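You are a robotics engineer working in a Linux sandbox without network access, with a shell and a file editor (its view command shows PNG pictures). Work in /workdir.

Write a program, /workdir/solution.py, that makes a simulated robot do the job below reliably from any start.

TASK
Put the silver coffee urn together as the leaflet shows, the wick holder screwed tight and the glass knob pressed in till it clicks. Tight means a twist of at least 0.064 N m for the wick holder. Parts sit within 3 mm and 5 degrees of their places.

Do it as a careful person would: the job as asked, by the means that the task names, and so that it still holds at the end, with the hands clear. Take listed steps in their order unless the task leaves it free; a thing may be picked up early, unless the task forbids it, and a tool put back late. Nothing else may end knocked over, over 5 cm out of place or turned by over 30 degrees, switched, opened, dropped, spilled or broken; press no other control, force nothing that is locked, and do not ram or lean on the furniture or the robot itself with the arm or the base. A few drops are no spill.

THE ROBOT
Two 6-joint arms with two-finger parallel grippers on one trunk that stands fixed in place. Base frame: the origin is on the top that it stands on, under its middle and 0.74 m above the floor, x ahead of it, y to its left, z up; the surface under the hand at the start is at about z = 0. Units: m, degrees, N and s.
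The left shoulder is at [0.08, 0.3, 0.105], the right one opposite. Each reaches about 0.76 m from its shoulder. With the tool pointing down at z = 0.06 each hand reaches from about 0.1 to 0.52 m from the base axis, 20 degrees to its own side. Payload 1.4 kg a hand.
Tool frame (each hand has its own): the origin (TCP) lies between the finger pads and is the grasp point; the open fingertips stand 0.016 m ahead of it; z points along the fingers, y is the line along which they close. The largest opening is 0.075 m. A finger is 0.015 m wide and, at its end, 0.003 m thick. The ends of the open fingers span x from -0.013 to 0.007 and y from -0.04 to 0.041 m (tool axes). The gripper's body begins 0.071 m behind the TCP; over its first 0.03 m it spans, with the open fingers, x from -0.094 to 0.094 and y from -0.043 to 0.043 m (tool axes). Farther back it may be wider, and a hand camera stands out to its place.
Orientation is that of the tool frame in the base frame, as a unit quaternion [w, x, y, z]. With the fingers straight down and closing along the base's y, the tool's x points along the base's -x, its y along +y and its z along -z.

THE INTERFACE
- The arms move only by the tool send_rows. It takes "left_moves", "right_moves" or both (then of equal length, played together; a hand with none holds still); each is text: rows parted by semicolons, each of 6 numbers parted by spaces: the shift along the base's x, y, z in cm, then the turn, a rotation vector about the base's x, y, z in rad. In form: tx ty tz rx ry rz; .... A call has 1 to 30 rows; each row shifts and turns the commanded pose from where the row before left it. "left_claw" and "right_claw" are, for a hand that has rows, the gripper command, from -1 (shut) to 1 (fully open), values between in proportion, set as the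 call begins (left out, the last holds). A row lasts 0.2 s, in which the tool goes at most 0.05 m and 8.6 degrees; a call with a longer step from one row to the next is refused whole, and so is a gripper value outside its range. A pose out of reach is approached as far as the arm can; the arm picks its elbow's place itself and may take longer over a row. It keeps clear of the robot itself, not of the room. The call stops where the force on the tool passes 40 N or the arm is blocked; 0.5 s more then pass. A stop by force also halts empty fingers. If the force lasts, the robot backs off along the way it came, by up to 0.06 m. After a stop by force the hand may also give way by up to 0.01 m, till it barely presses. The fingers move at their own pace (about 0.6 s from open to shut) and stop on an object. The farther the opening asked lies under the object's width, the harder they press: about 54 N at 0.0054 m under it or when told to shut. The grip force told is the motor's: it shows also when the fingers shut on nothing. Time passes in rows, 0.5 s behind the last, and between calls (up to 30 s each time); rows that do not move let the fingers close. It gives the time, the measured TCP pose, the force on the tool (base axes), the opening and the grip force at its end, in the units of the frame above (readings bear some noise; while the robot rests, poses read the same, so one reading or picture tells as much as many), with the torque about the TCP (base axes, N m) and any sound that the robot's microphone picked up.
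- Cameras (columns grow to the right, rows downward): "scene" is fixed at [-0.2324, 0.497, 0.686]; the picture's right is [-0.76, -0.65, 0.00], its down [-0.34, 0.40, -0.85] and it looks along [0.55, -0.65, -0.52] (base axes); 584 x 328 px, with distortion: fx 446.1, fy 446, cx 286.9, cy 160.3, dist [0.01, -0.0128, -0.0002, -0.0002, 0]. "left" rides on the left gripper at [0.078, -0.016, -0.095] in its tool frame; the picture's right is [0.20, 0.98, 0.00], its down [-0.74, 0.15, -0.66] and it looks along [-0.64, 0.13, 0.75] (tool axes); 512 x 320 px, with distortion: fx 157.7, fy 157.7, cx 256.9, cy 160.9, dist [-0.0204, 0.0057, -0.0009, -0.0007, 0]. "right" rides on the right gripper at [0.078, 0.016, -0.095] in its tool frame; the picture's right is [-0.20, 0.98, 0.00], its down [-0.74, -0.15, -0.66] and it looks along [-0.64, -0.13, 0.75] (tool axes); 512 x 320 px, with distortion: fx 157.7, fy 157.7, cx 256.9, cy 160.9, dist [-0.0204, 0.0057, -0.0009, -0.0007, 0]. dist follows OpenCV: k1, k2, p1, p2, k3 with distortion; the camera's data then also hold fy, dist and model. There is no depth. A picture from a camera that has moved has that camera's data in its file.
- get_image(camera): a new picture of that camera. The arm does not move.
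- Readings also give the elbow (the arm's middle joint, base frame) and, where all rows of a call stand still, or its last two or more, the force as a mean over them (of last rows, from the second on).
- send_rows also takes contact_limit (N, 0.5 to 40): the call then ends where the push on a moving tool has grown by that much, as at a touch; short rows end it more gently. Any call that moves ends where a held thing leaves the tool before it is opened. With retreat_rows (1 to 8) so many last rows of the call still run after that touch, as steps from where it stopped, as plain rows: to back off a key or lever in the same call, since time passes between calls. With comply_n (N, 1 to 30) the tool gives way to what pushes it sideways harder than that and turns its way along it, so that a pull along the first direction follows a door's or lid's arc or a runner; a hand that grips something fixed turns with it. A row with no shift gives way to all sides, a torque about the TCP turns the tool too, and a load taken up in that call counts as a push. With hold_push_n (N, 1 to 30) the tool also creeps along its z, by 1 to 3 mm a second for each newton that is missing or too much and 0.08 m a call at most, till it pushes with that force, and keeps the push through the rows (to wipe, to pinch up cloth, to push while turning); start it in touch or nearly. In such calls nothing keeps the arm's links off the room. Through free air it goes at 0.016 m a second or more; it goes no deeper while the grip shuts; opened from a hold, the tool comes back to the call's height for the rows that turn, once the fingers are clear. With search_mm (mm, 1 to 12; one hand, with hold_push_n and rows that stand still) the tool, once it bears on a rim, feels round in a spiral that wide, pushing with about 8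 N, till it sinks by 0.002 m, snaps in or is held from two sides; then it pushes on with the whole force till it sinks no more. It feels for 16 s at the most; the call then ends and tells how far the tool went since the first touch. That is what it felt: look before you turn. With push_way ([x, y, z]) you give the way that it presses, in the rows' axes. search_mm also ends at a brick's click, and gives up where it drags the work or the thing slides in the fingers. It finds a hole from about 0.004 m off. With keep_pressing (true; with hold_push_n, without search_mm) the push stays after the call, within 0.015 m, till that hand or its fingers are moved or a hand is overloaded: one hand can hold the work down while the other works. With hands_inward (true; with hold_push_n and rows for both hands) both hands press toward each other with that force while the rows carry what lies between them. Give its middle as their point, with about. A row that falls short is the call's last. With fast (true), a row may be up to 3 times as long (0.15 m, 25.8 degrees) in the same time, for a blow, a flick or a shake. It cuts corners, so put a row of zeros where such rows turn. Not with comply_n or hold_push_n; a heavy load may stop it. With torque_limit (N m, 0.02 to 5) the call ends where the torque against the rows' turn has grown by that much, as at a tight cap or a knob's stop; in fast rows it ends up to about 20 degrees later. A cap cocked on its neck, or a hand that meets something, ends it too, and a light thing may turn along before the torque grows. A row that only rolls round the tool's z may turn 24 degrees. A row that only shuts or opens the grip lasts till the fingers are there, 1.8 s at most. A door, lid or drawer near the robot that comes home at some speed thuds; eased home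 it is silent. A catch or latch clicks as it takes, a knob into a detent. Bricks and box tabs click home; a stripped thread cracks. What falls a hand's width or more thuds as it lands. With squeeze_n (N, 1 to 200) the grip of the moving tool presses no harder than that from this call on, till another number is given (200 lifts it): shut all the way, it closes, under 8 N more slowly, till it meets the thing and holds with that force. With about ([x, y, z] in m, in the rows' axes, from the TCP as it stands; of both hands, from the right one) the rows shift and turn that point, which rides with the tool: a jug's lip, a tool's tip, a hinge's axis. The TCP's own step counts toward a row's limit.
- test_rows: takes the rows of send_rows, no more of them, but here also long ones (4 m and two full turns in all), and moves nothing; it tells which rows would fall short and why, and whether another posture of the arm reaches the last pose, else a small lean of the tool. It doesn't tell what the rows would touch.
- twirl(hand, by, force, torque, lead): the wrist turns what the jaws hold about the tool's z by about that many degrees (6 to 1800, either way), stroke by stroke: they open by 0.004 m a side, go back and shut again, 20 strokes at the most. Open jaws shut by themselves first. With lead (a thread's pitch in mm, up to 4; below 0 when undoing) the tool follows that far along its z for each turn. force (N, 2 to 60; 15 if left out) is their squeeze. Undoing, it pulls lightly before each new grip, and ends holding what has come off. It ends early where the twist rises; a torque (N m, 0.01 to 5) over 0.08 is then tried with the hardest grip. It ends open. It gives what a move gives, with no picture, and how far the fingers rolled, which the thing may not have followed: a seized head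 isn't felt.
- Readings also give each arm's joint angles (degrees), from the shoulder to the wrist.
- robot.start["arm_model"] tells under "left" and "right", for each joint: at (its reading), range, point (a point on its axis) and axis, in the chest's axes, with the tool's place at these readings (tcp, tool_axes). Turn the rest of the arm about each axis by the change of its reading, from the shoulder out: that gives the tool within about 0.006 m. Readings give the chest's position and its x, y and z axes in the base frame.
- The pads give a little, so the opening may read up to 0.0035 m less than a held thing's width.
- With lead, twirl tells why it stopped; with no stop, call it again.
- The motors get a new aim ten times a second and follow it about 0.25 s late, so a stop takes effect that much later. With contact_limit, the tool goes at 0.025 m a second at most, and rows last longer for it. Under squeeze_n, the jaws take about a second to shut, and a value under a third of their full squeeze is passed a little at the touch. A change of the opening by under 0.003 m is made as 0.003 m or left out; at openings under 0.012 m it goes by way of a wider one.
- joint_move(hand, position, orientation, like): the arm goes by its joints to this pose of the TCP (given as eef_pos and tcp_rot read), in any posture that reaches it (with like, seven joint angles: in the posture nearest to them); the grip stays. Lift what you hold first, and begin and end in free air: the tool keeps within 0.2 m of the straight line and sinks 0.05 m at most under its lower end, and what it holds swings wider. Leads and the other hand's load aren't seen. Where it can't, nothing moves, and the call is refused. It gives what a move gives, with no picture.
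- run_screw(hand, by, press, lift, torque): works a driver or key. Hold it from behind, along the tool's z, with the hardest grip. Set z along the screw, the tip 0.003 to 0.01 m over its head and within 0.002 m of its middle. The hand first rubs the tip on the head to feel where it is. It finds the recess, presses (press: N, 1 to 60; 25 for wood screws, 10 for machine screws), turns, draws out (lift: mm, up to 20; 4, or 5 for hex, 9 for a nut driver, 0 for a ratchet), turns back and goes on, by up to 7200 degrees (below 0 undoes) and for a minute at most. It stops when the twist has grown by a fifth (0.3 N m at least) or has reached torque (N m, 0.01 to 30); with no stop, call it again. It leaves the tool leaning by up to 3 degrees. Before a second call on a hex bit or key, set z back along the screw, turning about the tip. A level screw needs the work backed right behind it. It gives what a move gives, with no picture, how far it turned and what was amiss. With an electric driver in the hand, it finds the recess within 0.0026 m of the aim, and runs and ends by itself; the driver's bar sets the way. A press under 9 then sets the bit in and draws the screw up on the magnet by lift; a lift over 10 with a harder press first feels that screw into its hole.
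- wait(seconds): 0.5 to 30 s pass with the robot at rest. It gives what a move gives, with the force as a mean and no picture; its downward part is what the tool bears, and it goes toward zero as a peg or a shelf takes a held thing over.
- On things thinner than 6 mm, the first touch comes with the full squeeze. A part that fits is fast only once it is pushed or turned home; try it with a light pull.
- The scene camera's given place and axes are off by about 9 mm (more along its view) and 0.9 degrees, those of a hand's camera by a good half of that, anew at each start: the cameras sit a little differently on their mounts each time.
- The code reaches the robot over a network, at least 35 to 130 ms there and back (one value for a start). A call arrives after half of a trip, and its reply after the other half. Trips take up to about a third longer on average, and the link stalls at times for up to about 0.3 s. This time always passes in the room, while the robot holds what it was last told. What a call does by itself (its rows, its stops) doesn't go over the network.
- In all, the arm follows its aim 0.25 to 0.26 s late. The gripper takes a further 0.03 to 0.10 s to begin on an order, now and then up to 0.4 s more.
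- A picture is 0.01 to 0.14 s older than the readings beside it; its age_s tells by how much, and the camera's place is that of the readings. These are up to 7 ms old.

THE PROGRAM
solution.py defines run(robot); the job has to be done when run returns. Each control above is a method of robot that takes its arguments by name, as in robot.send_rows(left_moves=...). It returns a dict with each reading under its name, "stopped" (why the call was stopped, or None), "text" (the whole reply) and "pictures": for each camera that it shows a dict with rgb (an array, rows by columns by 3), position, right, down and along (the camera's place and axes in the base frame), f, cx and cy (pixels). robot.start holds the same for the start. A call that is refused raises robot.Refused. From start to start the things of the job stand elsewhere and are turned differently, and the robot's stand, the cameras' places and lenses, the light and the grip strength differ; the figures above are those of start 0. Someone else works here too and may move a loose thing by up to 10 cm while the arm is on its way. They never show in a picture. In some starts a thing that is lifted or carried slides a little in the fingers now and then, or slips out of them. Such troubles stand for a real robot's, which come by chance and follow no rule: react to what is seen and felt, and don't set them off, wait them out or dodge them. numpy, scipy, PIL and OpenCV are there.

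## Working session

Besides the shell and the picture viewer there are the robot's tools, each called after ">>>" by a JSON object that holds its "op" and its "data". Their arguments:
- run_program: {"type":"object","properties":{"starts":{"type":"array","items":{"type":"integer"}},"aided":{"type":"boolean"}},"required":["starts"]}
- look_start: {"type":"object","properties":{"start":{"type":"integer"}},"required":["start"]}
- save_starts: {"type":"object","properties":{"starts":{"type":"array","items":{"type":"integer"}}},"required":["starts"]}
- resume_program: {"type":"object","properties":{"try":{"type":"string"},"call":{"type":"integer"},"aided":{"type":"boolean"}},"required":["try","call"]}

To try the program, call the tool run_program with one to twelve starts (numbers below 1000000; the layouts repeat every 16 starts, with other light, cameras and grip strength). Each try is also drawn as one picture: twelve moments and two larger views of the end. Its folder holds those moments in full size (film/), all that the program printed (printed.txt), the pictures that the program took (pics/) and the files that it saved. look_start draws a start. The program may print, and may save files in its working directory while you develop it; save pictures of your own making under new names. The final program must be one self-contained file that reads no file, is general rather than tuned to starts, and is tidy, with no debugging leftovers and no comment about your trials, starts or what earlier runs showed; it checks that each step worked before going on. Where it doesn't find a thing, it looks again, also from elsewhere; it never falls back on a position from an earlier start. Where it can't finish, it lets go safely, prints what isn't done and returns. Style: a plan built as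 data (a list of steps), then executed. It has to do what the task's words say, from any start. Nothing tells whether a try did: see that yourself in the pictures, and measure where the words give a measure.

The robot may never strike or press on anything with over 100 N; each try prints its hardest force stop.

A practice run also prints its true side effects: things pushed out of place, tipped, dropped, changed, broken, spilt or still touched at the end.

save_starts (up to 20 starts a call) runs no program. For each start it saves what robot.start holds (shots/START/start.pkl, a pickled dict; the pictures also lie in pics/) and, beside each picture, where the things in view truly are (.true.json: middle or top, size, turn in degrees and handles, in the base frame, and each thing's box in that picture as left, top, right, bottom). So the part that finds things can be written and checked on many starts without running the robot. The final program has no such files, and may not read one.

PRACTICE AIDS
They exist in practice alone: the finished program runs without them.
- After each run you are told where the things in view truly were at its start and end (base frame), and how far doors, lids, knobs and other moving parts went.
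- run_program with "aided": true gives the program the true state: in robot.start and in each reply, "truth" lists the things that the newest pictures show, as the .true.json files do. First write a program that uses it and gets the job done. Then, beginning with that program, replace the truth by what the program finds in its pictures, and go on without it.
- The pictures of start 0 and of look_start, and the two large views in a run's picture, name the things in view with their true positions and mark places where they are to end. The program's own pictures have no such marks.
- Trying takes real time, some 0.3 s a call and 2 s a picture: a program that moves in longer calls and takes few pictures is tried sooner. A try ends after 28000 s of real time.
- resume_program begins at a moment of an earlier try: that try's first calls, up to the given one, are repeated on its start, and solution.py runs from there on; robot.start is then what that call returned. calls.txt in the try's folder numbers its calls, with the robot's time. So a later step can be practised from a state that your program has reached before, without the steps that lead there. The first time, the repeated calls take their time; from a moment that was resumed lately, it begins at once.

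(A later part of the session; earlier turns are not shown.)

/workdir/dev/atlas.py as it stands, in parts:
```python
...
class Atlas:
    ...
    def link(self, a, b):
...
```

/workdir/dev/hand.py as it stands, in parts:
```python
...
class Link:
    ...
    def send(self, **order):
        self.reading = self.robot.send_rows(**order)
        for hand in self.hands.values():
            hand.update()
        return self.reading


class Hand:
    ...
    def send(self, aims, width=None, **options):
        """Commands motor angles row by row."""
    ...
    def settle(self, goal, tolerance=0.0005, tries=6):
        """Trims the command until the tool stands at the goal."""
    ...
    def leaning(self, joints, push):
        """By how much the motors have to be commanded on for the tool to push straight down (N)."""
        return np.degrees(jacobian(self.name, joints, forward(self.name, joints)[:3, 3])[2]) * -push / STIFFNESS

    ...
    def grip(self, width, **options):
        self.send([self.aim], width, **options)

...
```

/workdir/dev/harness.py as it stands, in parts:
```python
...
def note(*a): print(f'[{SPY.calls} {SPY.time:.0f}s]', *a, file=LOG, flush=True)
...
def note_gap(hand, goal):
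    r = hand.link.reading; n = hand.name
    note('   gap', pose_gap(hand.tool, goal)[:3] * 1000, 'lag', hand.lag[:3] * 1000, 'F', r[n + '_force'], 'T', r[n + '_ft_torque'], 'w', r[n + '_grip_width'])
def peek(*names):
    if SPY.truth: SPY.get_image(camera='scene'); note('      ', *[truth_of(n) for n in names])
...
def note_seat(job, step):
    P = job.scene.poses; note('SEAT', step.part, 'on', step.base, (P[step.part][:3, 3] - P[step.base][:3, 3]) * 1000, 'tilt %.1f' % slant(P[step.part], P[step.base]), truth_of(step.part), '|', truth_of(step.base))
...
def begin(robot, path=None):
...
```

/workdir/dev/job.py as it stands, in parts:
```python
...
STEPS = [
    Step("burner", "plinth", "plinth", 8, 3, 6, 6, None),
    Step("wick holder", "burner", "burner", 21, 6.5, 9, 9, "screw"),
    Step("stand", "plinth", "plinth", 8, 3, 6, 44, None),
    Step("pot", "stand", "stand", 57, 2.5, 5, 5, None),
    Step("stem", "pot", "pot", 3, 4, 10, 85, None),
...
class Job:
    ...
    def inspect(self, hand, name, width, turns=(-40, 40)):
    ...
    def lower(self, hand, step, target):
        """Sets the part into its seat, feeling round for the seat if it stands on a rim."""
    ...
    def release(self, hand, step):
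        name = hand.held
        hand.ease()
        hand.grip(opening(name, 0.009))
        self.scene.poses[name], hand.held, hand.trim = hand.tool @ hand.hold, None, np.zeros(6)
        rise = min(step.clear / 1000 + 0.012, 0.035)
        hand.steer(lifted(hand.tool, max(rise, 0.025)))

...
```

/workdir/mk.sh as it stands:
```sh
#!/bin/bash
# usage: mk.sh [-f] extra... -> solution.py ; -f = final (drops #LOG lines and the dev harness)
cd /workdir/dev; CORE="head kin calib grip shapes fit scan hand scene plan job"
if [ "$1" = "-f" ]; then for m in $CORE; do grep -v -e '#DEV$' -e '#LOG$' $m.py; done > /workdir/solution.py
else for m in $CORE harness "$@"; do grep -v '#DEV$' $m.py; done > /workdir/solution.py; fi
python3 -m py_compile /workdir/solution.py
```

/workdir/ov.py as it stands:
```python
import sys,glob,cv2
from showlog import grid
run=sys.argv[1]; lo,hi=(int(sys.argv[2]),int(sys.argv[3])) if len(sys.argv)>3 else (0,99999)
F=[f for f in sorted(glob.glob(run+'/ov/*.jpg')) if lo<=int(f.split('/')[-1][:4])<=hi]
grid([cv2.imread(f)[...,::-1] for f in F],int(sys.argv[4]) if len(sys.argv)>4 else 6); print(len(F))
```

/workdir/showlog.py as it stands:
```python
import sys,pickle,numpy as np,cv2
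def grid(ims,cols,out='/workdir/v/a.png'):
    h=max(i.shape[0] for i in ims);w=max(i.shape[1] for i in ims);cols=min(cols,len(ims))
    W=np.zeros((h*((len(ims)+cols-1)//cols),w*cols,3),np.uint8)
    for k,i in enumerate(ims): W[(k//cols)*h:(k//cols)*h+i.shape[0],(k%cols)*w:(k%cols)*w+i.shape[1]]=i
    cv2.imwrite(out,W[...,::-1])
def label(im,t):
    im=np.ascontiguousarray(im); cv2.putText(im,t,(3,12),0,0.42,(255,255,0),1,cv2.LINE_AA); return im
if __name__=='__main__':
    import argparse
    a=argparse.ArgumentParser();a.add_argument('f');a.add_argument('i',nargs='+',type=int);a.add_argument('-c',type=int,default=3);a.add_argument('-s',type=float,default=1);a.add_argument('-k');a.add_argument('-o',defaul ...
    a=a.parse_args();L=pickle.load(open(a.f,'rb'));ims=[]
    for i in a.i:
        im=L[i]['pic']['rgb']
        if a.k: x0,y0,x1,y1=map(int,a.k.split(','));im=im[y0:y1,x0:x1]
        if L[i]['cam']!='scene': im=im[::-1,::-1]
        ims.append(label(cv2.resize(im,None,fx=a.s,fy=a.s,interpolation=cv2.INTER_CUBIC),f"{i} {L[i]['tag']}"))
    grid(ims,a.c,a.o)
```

>>> {"op": "run_program", "data": {"starts": [3], "aided": true}}

```text
start 3: the program ran to its end; ended at 922 s after 455 calls; force stops 0; side effects: none; picture: runs/017_start3/film.png
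truly, at the start (base frame, m): urn plinth middle [0.262, 0.094, 0.007], turned -22.0 degrees; spirit burner middle [0.229, 0.235, 0.023], turned -18.0 degrees; urn stand middle [0.208, 0.345, 0.039], turned 100.0 degrees; urn pot middle [0.36, 0.336, 0.052], turned -180.0 degrees; pump stem middle [0.37, -0.23, 0.053], turned -90.0 degrees; coffee basket middle [0.249, -0.1, 0.024], turned -81.0 degrees; spreader plate middle [0.253, -0.199, 0.015], turned 14.0 degrees; urn lid middle [0.355, -0.085, 0.025], turned -90.0 degrees; wick holder middle [0.321, 0.216, 0.019], turned -166.0 degrees; glass knob middle [0.328, -0.161, 0.022], turned 34.0 degrees; pot board middle [0.305, 0.315, 0.004], turned -90.0 degrees; folded t-shirt middle [0.565, -0.36, 0.031], turned 91.0 degrees; folded t-shirt middle [0.555, -0.364, 0.01], turned 89.0 degrees; basket board middle [0.305, -0.145, 0.004], turned -90.0 degrees; sailboat t-shirt middle [0.296, -0.497, 0.032], its own corners (two of the hem, then the upper outer ends) [[0.3, -0.576, 0.001], [0.292, -0.504, 0.001], [0.394, -0.448, 0.001], [0.219, -0.552, 0.001]], the middle of its top edge [0.318, -0.413, 0.005], 21% lying open; napkin holder middle [0.558, 0.47, 0.011], turned -90.0 degrees
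truly, at the end (base frame, m): urn plinth middle [0.262, 0.094, 0.007], turned -22.0 degrees; spirit burner middle [0.262, 0.094, 0.023], turned -81.0 degrees; urn stand middle [0.262, 0.093, 0.039], turned 14.0 degrees; urn pot middle [0.278, 0.097, 0.107], turned 104.0 degrees; pump stem middle [0.262, 0.094, 0.112], turned -33.0 degrees; coffee basket middle [0.263, 0.094, 0.125], turned -62.0 degrees; spreader plate middle [0.263, 0.094, 0.148], turned 66.0 degrees; urn lid middle [0.262, 0.094, 0.162], turned -66.0 degrees; glass knob middle [0.262, 0.094, 0.187], turned 52.0 degrees; pot board middle [0.305, 0.315, 0.004], turned -90.0 degrees; basket board middle [0.305, -0.145, 0.004], turned -90.0 degrees; red napkin middle [0.315, 0.664, 0.022], its own corners [[0.302, 0.645, 0.001], [0.382, 0.598, 0.009], [0.361, 0.674, 0.041], [0.213, 0.762, 0.001]], 22% lying open; urn leaflet middle [0.561, 0.082, 0.133], turned -83.0 degrees; napkin holder middle [0.558, 0.47, 0.011], turned -90.0 degrees; gallery rail middle [0.57, 0.63, 0.021], turned 0.0 degrees
```

```bash
cd /workdir; cut -c1-200 runs/017_start3/log.txt | grep -v -e ' gap \[' -e search -e 'CHECK' | sed -n '12,200p' | sed 's/ yaw [-0-9.]* / /g; s/  */ /g'| cut -c1-170
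```

```text
[83 92s] inspect burner score 0.48 [46. 46.] at [218.3 235.6 8.5] tilt 1.3 moved [0.3 0. 0.3] [ -0.4 -0.8 -12.6] true@83 [229. 235. 23.] tilt 0
[83 92s] grasp burner left 4.54 [-24.2 -7.8 133.4 55.7 0.2 -10.4] pitch 0.0
[86 98s] hover burner score 0.53 [53.] at [218.3 235.4 8.7] tilt 0.9 moved [ 0. -0.1 0.2] [-0.1 -0.4 -0. ] true@86 [229. 235. 23.] tilt 0
[90 109s] weigh burner (0.036, [0.03, -0.04, 0.09, -0.1, -0.06, 0.11], [0.0, 1.0, 1.4, -2.7, -0.5, 0.0])
[91 109s] held burner score 0.48 [48.] at [-1. -0. 24.7] tilt 178.9 moved [-0.9 -0. 0.5] [-0. -1.2 0. ] 
[91 109s] placing burner 2.69 [-43.4 14.9 109.2 56.9 -0.4 19.7]
[95 118s] held burner score 0.61 [61.] at [-0.9 -0.1 25.7] tilt 179.6 moved [ 0.1 -0.1 1. ] [0.3 0.9 0. ] 
[95 118s] base plinth score 0.62 [62.] at [251.4 94.1 -0.8] tilt 0.8 moved [ 0. -0.3 0.1] [ 0. -0.6 0. ] true@95 [262. 94. 7.] tilt 0
[97 122s] held burner score 0.68 [68.] at [-0.9 -0.2 25.1] tilt 179.0 moved [-0. -0.1 -0.6] [-0. -0.7 -0. ] 
[97 122s] base plinth score 0.65 [65.] at [251.9 94.6 -0.8] tilt 1.0 moved [ 0.6 0.5 -0.1] [ 0.1 -0.5 0. ] true@97 [262. 94. 7.] tilt 0
[108 157s] LEFT burner [0. 0. 0.] -0.0
[115 166s] inspect burner score 0.53 [47. 52.] at [251.9 94.8 7.5] tilt 1.4 moved [-0.5 0.1 0.1] [1.6 0.5 7.3] true@115 [262. 94. 23.] tilt 0
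[115 166s] SEAT burner on plinth [0.1 0.2 8.3] tilt 1.5 true@115 [262. 94. 23.] tilt 0 | true@115 [262. 94. 7.] tilt 0
[119 172s] inspect wick holder score 0.67 [61. 63.] at [309.9 216.5 8.4] tilt 0.9 moved [-0.3 0.1 1. ] [ 0.6 -1. -0.2] true@119 [321. 216. 19.] tilt 0
[119 172s] grasp wick holder left 4.13 [-19.7 12.1 113.9 54.8 0.4 -8.9] pitch 0.0
[122 180s] hover wick holder score 0.60 [60.] at [310. 216.7 8.3] tilt 1.0 moved [ 0. 0.2 -0.1] [0. 0.1 0. ] true@122 [321. 216. 19.] tilt 0
[126 191s] weigh wick holder (-0.022, [-0.1, 0.01, 0.05, 0.1, 0.18, -0.0], [0.0, 1.7, 1.4, -2.7, -0.5, 0.0])
[127 191s] held wick holder score 0.41 [41.] at [-1.6 -0.2 18.6] tilt 179.5 moved [-0.2 -0.2 0.1] [ 0.4 -0. -0. ] 
[127 191s] placing wick holder 1.46 [-46.8 13.4 107.3 59.4 0.5 0.3]
[130 196s] held wick holder score 0.35 [35.] at [-1.5 -0.2 18.8] tilt 179.5 moved [ 0.1 -0. 0.2] [-0. 0.2 0. ] 
[130 196s] base burner score 0.44 [44.] at [252. 94.8 7.5] tilt 1.5 moved [ 0. 0.1 -0. ] [ 0.2 -0.1 -0. ] true@130 [262. 94. 23.] tilt 0
[132 200s] held wick holder score 0.45 [45.] at [-1.4 -0.3 19.1] tilt 179.1 moved [ 0.1 -0.1 0.3] [ 0.2 0.4 -0. ] 
[132 200s] base burner score 0.40 [40.] at [252.5 94.7 7.5] tilt 1.4 moved [ 0.5 -0.1 0. ] [ 0.1 -0.1 -0. ] true@132 [262. 94. 23.] tilt 0
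[140 225s] LEFT wick holder [0. 0. 0.] 4.7
[143 232s] stroke 80 6 [0.01] 0.01 [ 0. -0.1 -0.7]
[144 232s] true@144 [262. 94. 43.] tilt 0 true@144 [262. 94. 23.] tilt 0
[152 252s] stroke 240 6 [0.0, 0.02] 0.01 [ 0. 0.2 -0.3]
[153 252s] true@153 [262. 94. 43.] tilt 1 true@153 [262. 94. 23.] tilt 1
[161 273s] stroke 400 6 [0.0, 0.02] 0.01 [-0.7 -0. -0.2]
[162 273s] true@162 [261. 94. 42.] tilt 1 true@162 [262. 94. 23.] tilt 1
[170 293s] stroke 560 6 [0.03, 0.0] 0.015 [-0.3 -0.3 0.1]
[171 293s] true@171 [261. 94. 42.] tilt 1 true@171 [262. 94. 23.] tilt 1
[179 314s] stroke 720 6 [0.0, 0.04] 0.02 [-1. -0.6 0.2]
[180 314s] true@180 [261. 93. 41.] tilt 2 true@180 [262. 93. 23.] tilt 1
[190 333s] tight 800 [0.07, 0.22, 0.2, 0.13]
[197 343s] inspect wick holder score 0.49 [37. 55.] at [252.7 94.7 29.6] tilt 2.0 moved [0.7 0.5 0. ] [-0.2 1.9 0.2] true@197 [262. 94. 40.] tilt 0
[197 343s] SEAT wick holder on burner [ 0.2 0. 22.2] tilt 2.3 true@197 [262. 94. 40.] tilt 0 | true@197 [262. 94. 23.] tilt 0
[202 351s] inspect stand score 0.53 [53. 51.] at [197.2 345.1 9. ] tilt 0.6 moved [-0.4 -0.8 1.5] [-0.3 0.3 0.5] true@202 [208. 345. 39.] tilt 0
[202 351s] grasp stand left 1.63 [ 8.3 -25.3 135.6 61. 3.9 21. ] pitch 10.000000000000028
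[205 358s] hover stand score 0.59 [59.] at [197.9 346.3 7.7] tilt 0.7 moved [ 0.6 1.1 -1.3] [ 0.3 -0.1 0. ] true@205 [208. 345. 39.] tilt 0
[209 369s] weigh stand (0.127, [0.11, 0.14, 0.23, -0.17, -0.18, -0.16], [0.0, 0.9, 1.6, -0.9, -1.6, 0.3])
[210 369s] held stand score 0.56 [56.] at [ 6.3 31.6 60.5] tilt 169.8 moved [-1.8 -1.6 0.1] [ 0.5 0.3 -0.1] 
[210 369s] placing stand 0.0 [-53.6 1.8 114.8 53.2 0.7 -0.1]
[215 381s] held stand score 0.56 [56.] at [ 6.8 31.3 60.3] tilt 169.5 moved [ 0.6 -0.2 -0.3] [-0.1 0.3 0.1] 
[215 381s] base plinth score 0.61 [61.] at [251.8 94.1 -1.1] tilt 0.7 moved [-0.5 -0.4 -0.3] [-0.2 -0.7 -0. ] true@215 [262. 94. 7.] tilt 0
[218 386s] held stand score 0.37 [37.] at [ 9. 34.4 60.1] tilt 167.8 moved [ 2.2 3. -0.2] [-2. 1.6 0.3] 
[218 386s] base plinth score 0.65 [65.] at [251.9 93.8 -1.3] tilt 1.1 moved [ 0.2 -0.3 -0.2] [-0.1 -0.3 0. ] true@218 [262. 94. 7.] tilt 0
[225 409s] LEFT stand [0. 0. 0.] -0.2
[232 419s] inspect stand score 0.48 [45. 50.] at [252. 94.2 8.6] tilt 0.4 moved [-1.1 -0.9 1.6] [ 0.2 0.6 -0.9] true@232 [262. 93. 39.] tilt 0
[232 419s] SEAT stand on plinth [0.2 0.4 9.9] tilt 1.5 true@232 [262. 93. 39.] tilt 0 | true@232 [262. 94. 7.] tilt 0
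[236 426s] inspect pot score 0.65 [63. 64.] at [348.7 319.9 7.4] tilt 1.1 moved [-0.4 -1.2 0.7] [-0.5 0.2 -0.4] true@236 [360. 336. 52.] tilt 0
[236 426s] grasp pot left 1.5 [ -4.1 -2. 113.7 49.9 4.3 12.7] pitch 19.99999999999997
[239 434s] hover pot score 0.59 [59.] at [349.1 320.5 6.9] tilt 0.9 moved [ 0.4 0.6 -0.5] [ 0.2 -0.2 -0. ] true@239 [360. 336. 52.] tilt 0
[244 448s] weigh pot (0.317, [0.07, 0.61, 0.61, 0.6, -0.62, 0.23], [0.0, 1.8, 1.9, 1.2, -2.4, 0.7])
[245 448s] held pot score 0.51 [51.] at [24.4 40.7 80.5] tilt 160.0 moved [-1.5 -0.6 0.7] [-0.6 0.1 0.2] 
[245 448s] placing pot 0.02 [-53.6 -9.7 107.4 62.8 -4.1 -10. ]
[250 459s] held pot score 0.33 [33.] at [24. 39.4 80.5] tilt 161.2 moved [-0.4 -1.3 -0. ] [ 1.8 -1.2 -0.7] 
[250 459s] base stand score 0.51 [51.] at [251.5 93.3 8.5] tilt 0.3 moved [-0.5 -0.9 -0.1] [-0.7 0.1 -0. ] true@250 [262. 93. 39.] tilt 0
[253 466s] held pot score 0.32 [32.] at [24.2 39.8 80.6] tilt 160.9 moved [0.2 0.5 0.1] [-0.3 0.3 0.1] 
[253 466s] base stand score 0.51 [51.] at [252.4 93.8 8.2] tilt 0.1 moved [ 0.8 0.2 -0.3] [-0.4 0.1 -0. ] true@253 [262. 93. 39.] tilt 0
[260 488s] LEFT pot [0. 0. 0.] -1.0
[267 498s] inspect pot score 0.56 [56. 54.] at [251.8 92.6 63.9] tilt 1.2 moved [-1.2 -0.7 -0.3] [ 0.1 1.4 -1.1] true@267 [277. 97. 107.] tilt 0
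[267 498s] SEAT pot on stand [-0.6 -1.5 55.7] tilt 1.4 true@267 [277. 97. 107.] tilt 0 | true@267 [262. 93. 39.] tilt 0
[272 508s] inspect stem score 0.68 [63. 68.] at [ 360.1 -228.8 10. ] tilt 1.1 moved [-0.7 0.2 1.5] [-0.1 0.2 0.3] true@272 [ 370. -230. 53.] tilt 0
[272 508s] grasp stem right 0.84 [ 13.9 -13.6 126.9 33. -3.1 -4.9] pitch 35.0
[275 515s] hover stem score 0.56 [56.] at [ 359.8 -229.3 9.5] tilt 1.4 moved [-0.3 -0.6 -0.5] [ 0.2 0.3 -0. ] true@275 [ 370. -230. 53.] tilt 0
[279 526s] weigh stem (0.044, [-0.11, 0.19, 0.06, 0.21, 0.09, 0.1], [0.0, 2.0, 2.4, 5.3, 0.2, 0.0])
[280 526s] held stem score 0.55 [55.] at [44.2 -0.3 75. ] tilt 145.7 moved [-0.3 -0.3 0.8] [-0.4 -0.4 0.3] 
[280 526s] placing stem 0.0 [64. 12.6 88.1 44.9 0.1 0.9]
[285 537s] held stem score 0.59 [59.] at [44.4 -0.3 75. ] tilt 145.6 moved [0.2 0.1 0. ] [-0. 0.1 0. ] 
[285 537s] base pot score 0.58 [58.] at [252.6 93.4 64.4] tilt 1.0 moved [0.7 0.8 0.5] [ 0.2 -0.1 -0. ] true@285 [277. 97. 107.] tilt 0
[288 543s] held stem score 0.17 [17.] at [44.6 0.4 74. ] tilt 145.0 moved [ 0.2 0.7 -1. ] [-0.3 0.6 0.2] 
[288 543s] base pot score 0.48 [48.] at [252.1 94.1 64.2] tilt 0.7 moved [-0.4 0.9 -0.2] [ 0.4 -0.3 -0. ] true@288 [277. 97. 107.] tilt 0
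[296 569s] LEFT stem [0. 0. 0.] 3.3
[303 578s] inspect stem score 0.49 [45. 44.] at [251.8 96.4 69.3] tilt 2.1 moved [ 0.5 2.7 -1.2] [ 1.6 1. -0.2] true@303 [262. 94. 112.] tilt 0
[303 578s] SEAT stem on pot [-0. 2.7 5.1] tilt 2.5 true@303 [262. 94. 112.] tilt 0 | true@303 [278. 97. 107.] tilt 0
[308 586s] inspect basket score 0.64 [64. 61.] at [239. -99.5 9.5] tilt 0.5 moved [-0.4 -0.1 1. ] [-0.4 -0. 2. ] true@308 [ 249. -100. 24.] tilt 0
[308 586s] grasp basket right 2.1 [ 47.5 -7.7 131.3 36.4 0.5 -0.2] pitch 19.99999999999997
[311 593s] hover basket score 0.58 [58.] at [239.9 -99.2 8.6] tilt 0.8 moved [ 0.9 0.3 -0.9] [ 0.4 -0.2 -0. ] true@311 [ 249. -100. 24.] tilt 0
[315 603s] weigh basket (0.057, [-0.07, 0.18, -0.04, 0.23, 0.18, 0.02], [0.0, 1.7, 2.0, 2.4, -0.2, 0.0])
[316 603s] held basket score 0.52 [52.] at [ 6.3 -0.5 32.2] tilt 160.4 moved [-0.7 -0.5 0.7] [ 0.2 -0.3 -0.1] 
[316 603s] placing basket 0.98 [63.7 28.2 65.5 66.7 0.8 0.9]
[320 611s] held basket score 0.49 [49.] at [ 6.5 -0.8 32.5] tilt 158.4 moved [ 0.2 -0.2 0.3] [ 1.1 2. -0.4] 
[320 611s] base pot score 0.56 [56.] at [251.9 93.9 64.2] tilt 1.3 moved [0. 0.2 0. ] [ 0.3 0.2 -0. ] true@320 [278. 97. 107.] tilt 0
[322 615s] held basket score 0.49 [49.] at [ 6.7 -0.8 32.4] tilt 158.3 moved [ 0.2 -0. -0.1] [ 0. 0.1 -0. ] 
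[322 615s] base pot score 0.52 [52.] at [252.5 93.5 64. ] tilt 0.9 moved [ 0.5 -0.2 -0.2] [ 0.3 -0.2 -0. ] true@322 [278. 97. 107.] tilt 0
[339 672s] LEFT basket [0. 0. 0.] -0.3
[346 680s] inspect basket score 0.65 [69. 58.] at [252.5 94. 110.6] tilt 1.1 moved [-1.6 -1.5 1.7] [-0.3 1.2 5.3] true@346 [261. 94. 125.] tilt 0
[346 680s] SEAT basket on stem [ 0.2 -1.9 41.5] tilt 1.7 true@346 [261. 94. 125.] tilt 0 | true@346 [261. 94. 112.] tilt 0
[351 688s] inspect spreader score 0.77 [72. 76.] at [ 243.6 -198.9 9.2] tilt 1.3 moved [ 0.2 -0.3 0.2] [ 0.1 0.2 -0.1] true@351 [ 253. -199. 15.] tilt 0
[351 688s] grasp spreader right 5.19 [ 28.4 -20.2 142.8 38.6 -1.8 -6.8] pitch 19.99999999999997
[354 696s] hover spreader score 0.66 [66.] at [ 243.5 -198.3 8.6] tilt 0.9 moved [-0.1 0.6 -0.6] [ 0.2 -0.4 -0. ] true@354 [ 253. -199. 15.] tilt 0
[358 706s] weigh spreader (0.006, [-0.07, 0.13, -0.03, -0.02, -0.04, 0.0], [0.0, 1.3, 2.0, 2.3, 0.0, 0.0])
[359 706s] held spreader score 0.63 [63.] at [ 2.6 -0.3 22.7] tilt 160.4 moved [-0. -0.3 0.4] [ 0.3 -0.4 -0.1] 
[359 706s] placing spreader 1.58 [63.1 29.5 58.5 72.8 4.1 11. ]
[362 713s] held spreader score 0.52 [52.] at [ 2.9 -0. 22.8] tilt 160.0 moved [0.3 0.3 0.1] [-0.8 0.3 0.3] 
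[362 713s] base pot score 0.64 [64.] at [252. 93.5 64. ] tilt 1.2 moved [-0.3 0.2 0. ] [ 0.1 0.1 -0. ] true@362 [278. 97. 107.] tilt 0
[364 717s] held spreader score 0.51 [51.] at [ 3. 0.1 22.8] tilt 159.7 moved [ 0.2 0.1 -0. ] [-0. 0.3 0. ] 
[364 717s] base pot score 0.61 [61.] at [252.2 93.2 63.8] tilt 1.2 moved [ 0.1 -0.2 -0.2] [ 0.1 0.1 -0. ] true@364 [278. 97. 107.] tilt 0
[377 759s] LEFT spreader [0. 0. 0.] 0.2
[384 767s] inspect spreader score 0.76 [70. 74.] at [254.5 94.2 141.7] tilt 0.7 moved [0.9 0.2 0.3] [-0.8 0.9 0.4] true@384 [263. 94. 148.] tilt 0
[384 767s] SEAT spreader on stem [ 2.3 -1.6 72.7] tilt 2.0 true@384 [263. 94. 148.] tilt 0 | true@384 [262. 94. 112.] tilt 0
[389 775s] inspect lid score 0.79 [75. 79.] at [345.3 -84.4 8.3] tilt 0.9 moved [ 0.1 -0.3 0.8] [-0.3 -0.1 -6.9] true@389 [355. -85. 25.] tilt 0
[389 775s] grasp lid right 1.58 [ 36.2 7.4 115.5 33. 1.9 3.5] pitch 25.0
[392 782s] hover lid score 0.73 [73.] at [345.3 -84. 7.8] tilt 0.8 moved [-0. 0.4 -0.6] [ 0.2 -0. -0. ] true@392 [355. -85. 25.] tilt 0
[398 799s] weigh lid (0.085, [0.02, 0.15, 0.12, 0.37, -0.03, -0.09], [0.0, 2.4, 2.2, 3.5, -0.2, 0.0])
[399 799s] held lid score 0.64 [64.] at [12.1 -0.3 38.6] tilt 155.0 moved [-0.3 -0.3 0.5] [-0.1 -0.2 0. ] 
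[399 799s] placing lid 0.0 [63.7 24.5 61.6 68.9 0.5 1.2]
[403 807s] held lid score 0.60 [60.] at [12.1 -0.1 38.3] tilt 155.4 moved [ 0. 0.2 -0.2] [-0.2 -0.4 0.1] 
[403 807s] base pot score 0.47 [47.] at [252. 93. 63.8] tilt 1.4 moved [-0.3 -0.2 -0. ] [-0.3 0.1 0. ] true@403 [278. 97. 107.] tilt 0
[405 811s] held lid score 0.63 [63.] at [12.2 -0.2 38.2] tilt 155.3 moved [ 0.1 -0.1 -0.1] [ 0.3 0.2 -0.1] 
[405 811s] base pot score 0.45 [45.] at [251.7 93.7 63.7] tilt 1.4 moved [-0.3 0.5 -0.2] [ 0.1 0.3 -0. ] true@405 [278. 97. 107.] tilt 0
[411 830s] LEFT lid [0. 0. 0.] 0.1
[418 840s] inspect lid score 0.55 [59. 47.] at [253.1 94.5 146.5] tilt 0.9 moved [-0.1 -0.2 -0.1] [-0.9 1.1 -0.3] true@418 [261. 94. 162.] tilt 0
[418 840s] SEAT lid on pot [ 1.1 0.9 82.8] tilt 0.4 true@418 [261. 94. 162.] tilt 0 | true@418 [278. 97. 107.] tilt 0
[423 849s] inspect knob score 0.52 [50. 45.] at [ 317.7 -160.9 8.4] tilt 3.7 moved [-1.4 1.2 1.5] [8. 1.5 0. ] true@423 [ 328. -161. 22.] tilt 0
[423 849s] grasp knob right 3.05 [ 27.5 -2.6 129.2 32.3 5.3 17.8] pitch 25.0
[426 856s] hover knob score 0.50 [50.] at [ 318. -161. 8.3] tilt 3.6 moved [ 0.2 -0.1 -0.1] [ 0.1 -0.1 0. ] true@426 [ 328. -161. 22.] tilt 0
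[430 867s] weigh knob (0.005, [0.04, 0.03, -0.05, 0.03, -0.06, -0.2], [0.0, 1.9, 2.1, 2.9, -0.2, -0.1])
[431 867s] held knob score 0.30 [30.] at [ 5.2 -0.1 23.8] tilt 156.1 moved [-0.2 -0.1 -0. ] [ 0.1 -1.1 -0. ] 
[431 867s] placing knob 1.36 [63.7 27.5 54.1 74.6 0.3 0.9]
[436 878s] held knob score 0.43 [43.] at [ 5.6 0.3 23.9] tilt 156.8 moved [0.4 0.4 0.1] [-0.1 -0.6 0. ] 
[436 878s] base lid score 0.65 [65.] at [252.8 94.7 146.7] tilt 1.2 moved [-0.3 0.2 0.2] [ 0.2 0.3 -0. ] true@436 [261. 94. 162.] tilt 0
[438 881s] held knob score 0.42 [42.] at [ 5.8 -0.4 23.9] tilt 156.3 moved [ 0.2 -0.6 -0. ] [ 0.3 0.5 -0.1] 
[438 881s] base lid score 0.59 [59.] at [253.2 94.5 146.6] tilt 1.0 moved [ 0.4 -0.2 -0.1] [ 0.2 0.1 -0. ] true@438 [261. 94. 162.] tilt 0
[448 914s] LEFT knob [0. 0. 0.] 0.4
[455 922s] inspect knob score 0.56 [43. 58.] at [253.1 94.3 173.8] tilt 5.9 moved [-0.3 0.1 -1.9] [-2.8 5.6 -1. ] true@455 [262. 94. 187.] tilt 0
[455 922s] SEAT knob on lid [-0.2 -0.1 27.2] tilt 5.1 true@455 [262. 94. 187.] tilt 0 | true@455 [262. 94. 162.] tilt 0
```

View /workdir/runs/017_start3/film.png

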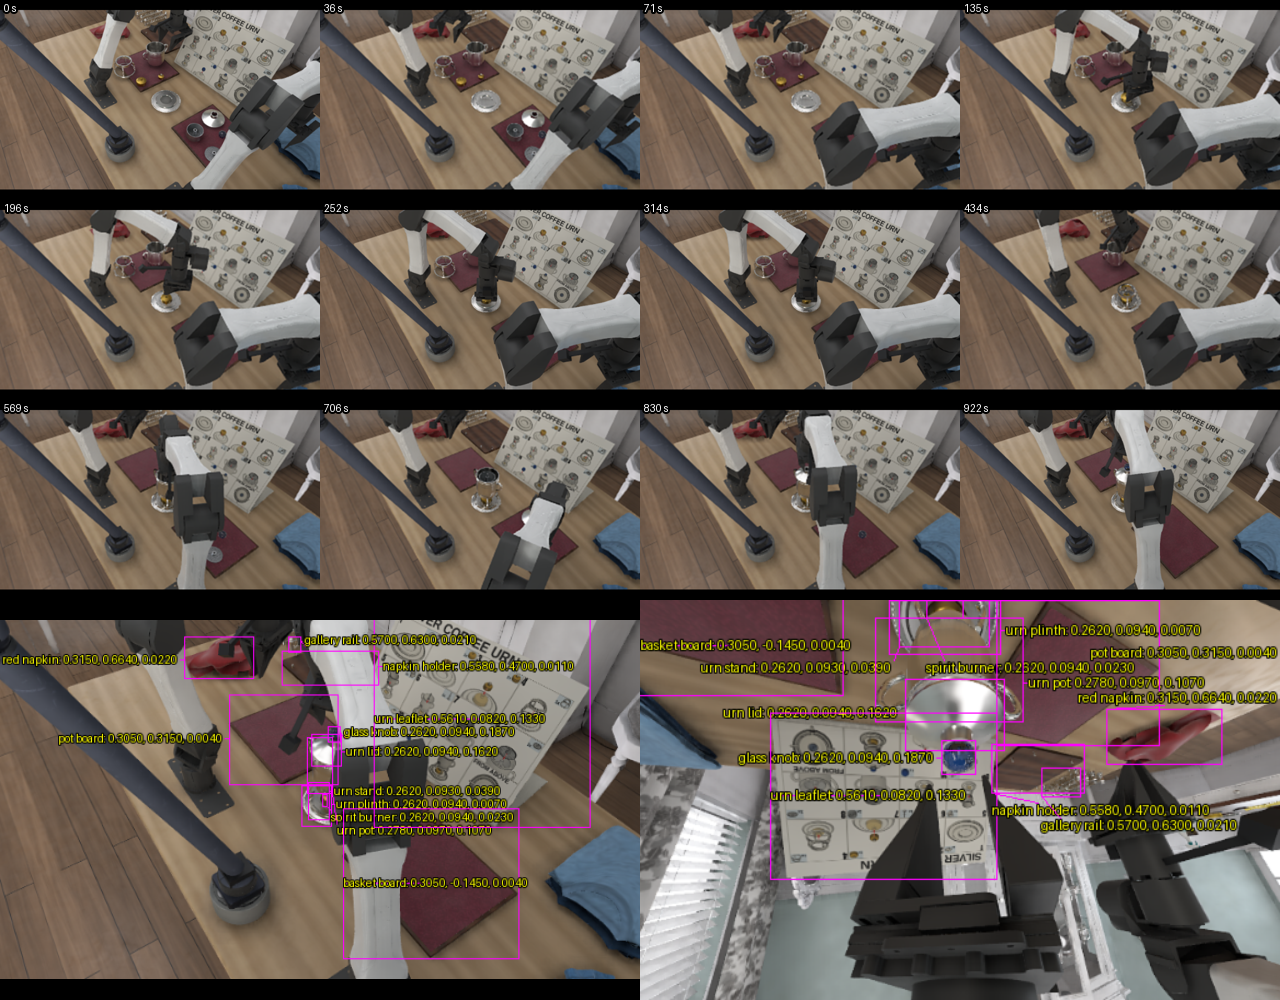

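```bash
cd /workdir && ls -ld --time-style=full-iso runs/008_*/calls.txt runs/007_*/calls.txt | cut -c30-; grep -e ' gap \[' -e LEFT runs/017_start3/log.txt | sed 's/  */ /g; s/ T \[.*//' | cut -c1-100 | awk '{a[NR]=$0} END{h=int((NR+1)/2); for(i=1;i<=h;i++) printf "%-78s| %s\n", a[i], a[i+h]}' | sed 's/\[[0-9]* [0-9]*s\]//g; s/  */ /g'; grep -A3 -B1 '!!' runs/017_start3/log.txt | head
```

```text
 1970-01-01 00:00:00.000000000 +0000 runs/007_start16/calls.txt
 1970-01-01 00:00:00.000000000 +0000 runs/007_start21/calls.txt
 1970-01-01 00:00:00.000000000 +0000 runs/007_start22/calls.txt
 1970-01-01 00:00:00.000000000 +0000 runs/007_start28/calls.txt
 1970-01-01 00:00:00.000000000 +0000 runs/008_start17/calls.txt
 1970-01-01 00:00:00.000000000 +0000 runs/008_start23/calls.txt
 1970-01-01 00:00:00.000000000 +0000 runs/008_start25/calls.txt
 1970-01-01 00:00:00.000000000 +0000 runs/008_start26/calls.txt
 1970-01-01 00:00:00.000000000 +0000 runs/008_start29/calls.txt
 1970-01-01 00:00:00.000000000 +0000 runs/008_start30/calls.txt
 gap [-0.6 0.3 8.5] lag [-0.8 0.4 -1.4] F [0.9, 0.6, -1.0] | gap [ 1. -0.5 45.4] lag [ 0.7 -1.1 -1.2] F [-4.3, -8.5, -7.6]
 gap [ 0.9 -0.1 5.3] lag [ 0.4 0.1 -1.6] F [1.0, 0.5, -0.2] | gap [ 0.8 1.1 37.3] lag [ 0.5 0.5 -1.3] F [1.6, 2.3, 1.0]
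 gap [0.4 0.3 3. ] lag [-0.2 0.6 -1. ] F [0.4, -0.2, -0.2] | gap [ 0.6 0. 27.9] lag [ 0.3 -0.6 -2.8] F [0.0, -1.3, -0.8]
 gap [0.2 0.2 0.4] lag [-0.4 0.5 -0.6] F [-0.9, 0.7, -1.3] | gap [ 0.2 0.5 21.1] lag [-0.2 -0.2 -1.5] F [1.4, 2.0, 0.7]
 gap [0.6 0. 0.1] lag [0.1 0.3 2.2] F [0.9, -0.9, 2.5] | gap [ 0.7 0.8 15.3] lag [ 0.3 0. -1.3] F [-2.2, -4.3, -1.9]
 gap [ 0.6 0.2 -0. ] lag [0. 0.6 5.1] F [-2.7, 2.1, 1.9] | gap [ 0.6 0.9 11.4] lag [ 0.2 0.1 -0.8] F [1.0, 2.0, 1.6]
 LEFT burner [0. 0. 0.] -0.0 | gap [0.4 0.4 7.3] lag [ 0. -0.4 -1.9] F [1.5, 1.7, 2.4]
 gap [ 0.3 0.1 11.4] lag [ 0.5 0. -0.8] F [-0.1, -0.6, 0.1] | gap [0.8 0.6 4.3] lag [ 0.4 -0.2 -1.9] F [-0.3, -0.4, 0.3]
 gap [-0.4 0.2 8.5] lag [-0.3 0.2 -0.2] F [-0.5, 0.7, -0.3] | gap [0.4 0.7 0.9] lag [ 0. -0.1 -2.3] F [0.1, -0.1, 0.5]
 gap [-0.7 0.4 4.9] lag [-0.6 0.3 -0.8] F [-1.3, 0.8, -1.4] | gap [ 0.3 0.6 -0.4] lag [-0.1 -0.2 -0.6] F [-0.7, -2.1, -1.4]
 gap [-0.3 0.5 4.8] lag [-0.2 0.4 2.1] F [1.2, -0.4, 1.3] | gap [ 1.1 0.5 -0.3] lag [ 0.6 -0.4 2.6] F [3.1, 6.5, 4.0]
 gap [-0.8 -0. 4.7] lag [-0.7 -0. 5. ] F [0.5, 0.2, 4.0] | LEFT basket [0. 0. 0.] -0.3
 LEFT wick holder [0. 0. 0.] 4.7 | gap [ 0.5 0.3 18. ] lag [-0. 0. -3.7] F [1.2, 3.4, 3.3]
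 gap [-0.1 -0.3 8.7] lag [-1.2 0.7 -2.1] F [-0.1, 0.1, -1.7] | gap [-0.4 0.9 15.6] lag [-0.7 0.7 -1.1] F [4.5, 8.6, 4.4]
 gap [-0.4 0.2 6.3] lag [-1.5 1.2 -1.5] F [-0.2, 0.0, 0.1] | gap [-1. 0.4 12.4] lag [-1.4 0.2 -0.1] F [2.2, 4.8, 2.3]
 gap [0. 1.5 2. ] lag [-1. 2.5 -2.8] F [-0.5, 1.5, -1.8] | gap [-0.2 0.2 9.7] lag [-0.6 -0.1 0.2] F [-0.7, -2.7, -0.8]
 gap [0.3 1. 0.8] lag [-0.8 2. -1. ] F [0.2, -0.1, -0.7] | gap [-0. 0.2 3.2] lag [-0.4 -0.1 -3.3] F [1.0, 1.8, 0.2]
 gap [0.5 1.1 0.3] lag [-0.6 2.1 1.5] F [-2.7, 2.4, -0.3] | gap [-0. 0.3 2.8] lag [-0.4 -0. -0.7] F [-0.8, -1.3, -0.9]
 gap [ 0.5 1. -0.2] lag [-0.7 2.1 4. ] F [-0.7, -0.1, 2.6] | gap [-1. 1.1 0.3] lag [-1.4 0.8 -0.2] F [0.7, 2.0, 3.8]
 LEFT stand [0. 0. 0.] -0.2 | gap [0.3 0.1 0.2] lag [-0.1 -0.3 2.8] F [-0.7, -0.9, -0.2]
 gap [-0.1 -0.2 8. ] lag [-5.3 2.7 -6.8] F [1.0, -0.4, -2.2] | LEFT spreader [0. 0. 0.] 0.2
 gap [0.4 0.3 4.7] lag [-4.8 3.4 -7.1] F [-2.2, 2.0, -5.4] | gap [-0.2 0.2 7.3] lag [-0.8 -0.7 -2. ] F [0.6, 1.9, 0.6]
 gap [0. 0.1 2.5] lag [-5.2 3.2 -6.3] F [0.0, -1.3, -2.0] | gap [-0.5 -0.1 5. ] lag [-1.1 -1. -1.4] F [-1.5, -1.3, -1.2]
 gap [ 0.6 0. -0.7] lag [-4.7 3.2 -6.5] F [-0.1, 0.4, -3.5] | gap [0.1 0.1 0.5] lag [-0.5 -0.8 -2.8] F [-1.1, -1.3, -0.9]
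 gap [ 0.4 0.1 -0.8] lag [-4.9 3.3 -3.6] F [0.7, -1.4, 1.1] | gap [-0.2 0.1 0.5] lag [-0.8 -0.9 0.2] F [1.3, 1.5, 0.8]
 gap [ 0.2 0.3 -1. ] lag [-5.2 3.6 -0.7] F [-0.9, 0.7, 0.9] | gap [-0.2 -0.1 0.1] lag [-0.9 -1.1 2.9] F [0.6, 1.8, 1.7]
 LEFT pot [0. 0. 0.] -1.0 | LEFT lid [0. 0. 0.] 0.1
 gap [-0.1 -0.2 12.1] lag [-0.5 -0.8 -1.7] F [-1.4, -0.5, -0.4] | gap [0.2 0.5 6.4] lag [-0.5 0.5 -3.3] F [-2.1, -5.8, -6.4]
 gap [-0.5 -0.3 8.6] lag [-1. -0.9 -1.6] F [0.4, -0.4, 0.3] | gap [-0.2 -0.3 5.6] lag [-0.9 -0.1 -1.7] F [1.8, 4.3, 3.7]
 gap [-0.1 -0.3 5.6] lag [-0.6 -0.9 -1.6] F [-0.2, 0.4, -0.2] | gap [ 0.9 -1.1 1.5] lag [ 0.3 -1. -2.8] F [-3.2, -6.4, -5.8]
 gap [-0.3 -0.5 3.5] lag [-0.8 -1.1 -0.6] F [0.6, 1.4, 0.0] | gap [ 0.3 -0.7 0.6] lag [-0.4 -0.5 -0.8] F [1.7, 3.1, 1.9]
 gap [-0.5 -0.7 3.3] lag [-1. -1.4 2.3] F [-0.7, -2.0, 0.4] | gap [-0.2 -0.5 0.4] lag [-0.9 -0.4 2.1] F [-0.1, -0.8, -0.2]
 LEFT stem [0. 0. 0.] 3.3 | LEFT knob [0. 0. 0.] 0.4
 gap [-0.2 -0.5 53.3] lag [-0.3 -0.7 -1.7] F [-3.6, -8.2, -6.9] | 
```

```bash
cd /workdir && ls runs/017_start3/ck_* | tr '\n' ' '; cat > dev/x4.py <<'E'
def run(robot):
    job, ex = begin(robot, '/workdir/runs/017_start3/ck_438.pkl')
    hand = job.hands[1]; step = STEPS[-1]
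    try:
        job.lower(hand, step, ex['target']); goal = hand.tool
        peek('knob', 'lid'); hand.grip(0.0, squeeze_n=200); m = hand.motors.copy()
        for N in range(3, 40, 3):
            hand.send([m + hand.leaning(m, N - 1.5), m + hand.leaning(m, N)]); note('N', N); note_gap(hand, goal)
            if 'click' in hand.link.reading['text']: note(hand.link.reading['text']); break
        peek('knob', 'lid')
        job.release(hand, step); job.inspect(hand, 'knob', hand.width); note_seat(job, step)
    except Exception: note(traceback.format_exc()[-900:])
E
./mk.sh x4
```

```text
runs/017_start3/ck_115.pkl runs/017_start3/ck_132.pkl runs/017_start3/ck_197.pkl runs/017_start3/ck_218.pkl runs/017_start3/ck_232.pkl runs/017_start3/ck_253.pkl runs/017_start3/ck_267.pkl runs/017_start3/ck_288.pkl runs/017_start3/ck_303.pkl runs/017_start3/ck_322.pkl runs/017_start3/ck_346.pkl runs/017_start3/ck_364.pkl runs/017_start3/ck_384.pkl runs/017_start3/ck_405.pkl runs/017_start3/ck_418.pkl runs/017_start3/ck_438.pkl runs/017_start3/ck_455.pkl runs/017_start3/ck_78.pkl runs/017_start3/ck_97.pkl 
```

>>> {"op": "resume_program", "data": {"try": "runs/017_start3", "call": 438, "aided": true}}

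```text
start 3: the program ran to its end; ended at 930 s after 27 calls; force stops 0; side effects: urn knob is still touched; picture: runs/018_start3/film.png
truly, at the start (base frame, m): urn plinth middle [0.262, 0.094, 0.007], turned -22.0 degrees; spirit burner middle [0.229, 0.235, 0.023], turned -18.0 degrees; urn stand middle [0.208, 0.345, 0.039], turned 100.0 degrees; urn pot middle [0.36, 0.336, 0.052], turned -180.0 degrees; pump stem middle [0.37, -0.23, 0.053], turned -90.0 degrees; coffee basket middle [0.249, -0.1, 0.024], turned -81.0 degrees; spreader plate middle [0.253, -0.199, 0.015], turned 14.0 degrees; urn lid middle [0.355, -0.085, 0.025], turned -90.0 degrees; wick holder middle [0.321, 0.216, 0.019], turned -166.0 degrees; glass knob middle [0.328, -0.161, 0.022], turned 34.0 degrees; pot board middle [0.305, 0.315, 0.004], turned -90.0 degrees; folded t-shirt middle [0.565, -0.36, 0.031], turned 91.0 degrees; folded t-shirt middle [0.555, -0.364, 0.01], turned 89.0 degrees; basket board middle [0.305, -0.145, 0.004], turned -90.0 degrees; sailboat t-shirt middle [0.296, -0.497, 0.032], its own corners (two of the hem, then the upper outer ends) [[0.3, -0.576, 0.001], [0.292, -0.504, 0.001], [0.394, -0.448, 0.001], [0.219, -0.552, 0.001]], the middle of its top edge [0.318, -0.413, 0.005], 21% lying open; napkin holder middle [0.558, 0.47, 0.011], turned -90.0 degrees
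truly, at the end (base frame, m): urn plinth middle [0.262, 0.094, 0.007], turned -22.0 degrees; spirit burner middle [0.262, 0.094, 0.023], turned -81.0 degrees; urn stand middle [0.262, 0.093, 0.039], turned 14.0 degrees; urn pot middle [0.278, 0.097, 0.107], turned 104.0 degrees; urn lid middle [0.262, 0.094, 0.162], turned -65.0 degrees; wick holder middle [0.262, 0.094, 0.04], turned 102.0 degrees; glass knob middle [0.262, 0.094, 0.186], turned 52.0 degrees; pot board middle [0.305, 0.315, 0.004], turned -90.0 degrees; basket board middle [0.305, -0.145, 0.004], turned -90.0 degrees; urn leaflet middle [0.561, 0.082, 0.133], turned -83.0 degrees; red napkin middle [0.315, 0.664, 0.022], its own corners [[0.302, 0.645, 0.001], [0.382, 0.598, 0.009], [0.361, 0.674, 0.041], [0.213, 0.762, 0.001]], 22% lying open; napkin holder middle [0.558, 0.47, 0.011], turned -90.0 degrees; gallery rail middle [0.57, 0.63, 0.021], turned 0.0 degrees
```

```bash
cd /workdir; cut -c1-200 runs/018_start3/log.txt | tail -n +7
```

```text
[449 914s]        true@449 [262.  94. 187.] yaw 53.0 tilt 3 true@449 [262.  94. 162.] yaw -65.0 tilt 0
[451 916s] N 3
[451 916s]    gap [-0.1 -0.7 -0.5] lag [ 1.3  4.  10.9] F [2.7, 5.3, 5.9] T [-0.07, 0.05, 0.0] w 0.0256
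[452 917s] N 6
[452 917s]    gap [-0.1 -0.7 -1.2] lag [ 4.1  8.6 21. ] F [1.5, 4.9, 10.0] T [-0.1, 0.0, -0.02] w 0.0256
[453 918s] N 9
[453 918s]    gap [-0.2 -0.9 -2.4] lag [ 5.9 13.8 30.3] F [0.4, 0.2, 8.9] T [-0.09, -0.01, 0.03] w 0.0256
[454 919s]   !! None {'heard': 'snap'} 
[454 919s] N 12
[454 919s]    gap [ 0.2 -1.9 -3.4] lag [ 9.7 17.8 39.1] F [2.3, 6.3, 14.8] T [-0.39, -0.06, -0.08] w 0.0256
[455 920s] N 15
[455 920s]    gap [ 0.5 -2.  -4.3] lag [11.4 23.9 47.7] F [0.3, 4.1, 15.1] T [-0.39, -0.02, 0.02] w 0.0254
[456 921s] N 18
[456 921s]    gap [ 0.2 -2.7 -5.1] lag [13.9 29.1 56. ] F [0.6, 2.4, 17.4] T [-0.31, -0.04, 0.01] w 0.0254
[457 922s] N 21
[457 922s]    gap [-0.5 -3.  -6.1] lag [16.1 34.9 63.4] F [-1.3, -0.6, 17.1] T [-0.17, -0.09, 0.03] w 0.0254
[458 923s] N 24
[458 923s]    gap [-0.4 -3.6 -7.9] lag [19.2 40.5 69.7] F [-1.2, -0.8, 22.2] T [0.0, -0.12, 0.02] w 0.0254
[459 924s] N 27
[459 924s]    gap [-0.2 -3.4 -9.6] lag [22.2 47.1 75.6] F [-2.0, -2.2, 21.5] T [0.21, -0.21, 0.0] w 0.0254
[460 925s] N 30
[460 925s]    gap [ -0.2  -3.2 -13. ] lag [25.3 53.8 79.4] F [-3.0, -2.1, 21.6] T [0.13, -0.17, 0.0] w 0.0254
[461 926s] N 33
[461 926s]    gap [ -0.5  -3.2 -13.4] lag [28.2 60.5 85.7] F [0.4, 1.5, 27.5] T [0.01, -0.11, 0.01] w 0.0254
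[462 928s] N 36
[462 928s]    gap [ -0.5  -3.4 -14. ] lag [31.4 66.9 91.4] F [0.1, 1.8, 30.6] T [0.06, -0.08, 0.01] w 0.0254
[463 929s] N 39
[463 929s]    gap [ -1.   -3.5 -14.7] lag [33.8 73.7 96.4] F [-2.1, -4.2, 27.6] T [0.22, -0.12, 0.07] w 0.0254
[464 929s]        true@464 [262.  94. 186.] yaw 52.0 tilt 0 true@464 [262.  94. 162.] yaw -65.0 tilt 0
[465 930s]   !! stopped in row 1 (right hand): the arm was blocked; the commanded pose is now the measured one {'stops so far': 1} 
[465 930s] Traceback (most recent call last):
  File "solution.py", line 1401, in run
    job.release(hand, step); job.inspect(hand, 'knob', hand.width); note_seat(job, step)
    ~~~~~~~~~~~^^^^^^^^^^^^
  File "solution.py", line 1295, in release
    hand.ease()
    ~~~~~~~~~^^
  File "solution.py", line 841, in ease
    self.send(self.arc(self.aim, self.motors, 0.01))
    ~~~~~~~~~^^^^^^^^^^^^^^^^^^^^^^^^^^^^^^^^^^^^^^^
  File "solution.py", line 805, in send
    raise Trouble(f"the {self.name} arm was stopped: {stopped}")
<run_path>.Trouble: the right arm was stopped: stopped in row 1 (right hand): the arm was blocked; the commanded pose is now the measured one
```

```bash
cd /workdir
python3 ov.py runs/017_start3 200 325 6; ls *.py
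```

```text
38
fin.py
fin2.py
fitk.py
kfit.py
kin0.py
lv.py
mont.py
off.py
ov.py
plot.py
prof.py
rv.py
sfm.py
showlog.py
solution.py
t1.py
t10.py
t11.py
t12.py
t13.py
t14.py
t15.py
t16.py
t2.py
t20.py
t21.py
t22.py
t23.py
t3.py
t4.py
t5.py
t6.py
t7.py
t8.py
t9.py
tune.py
vis.py
```

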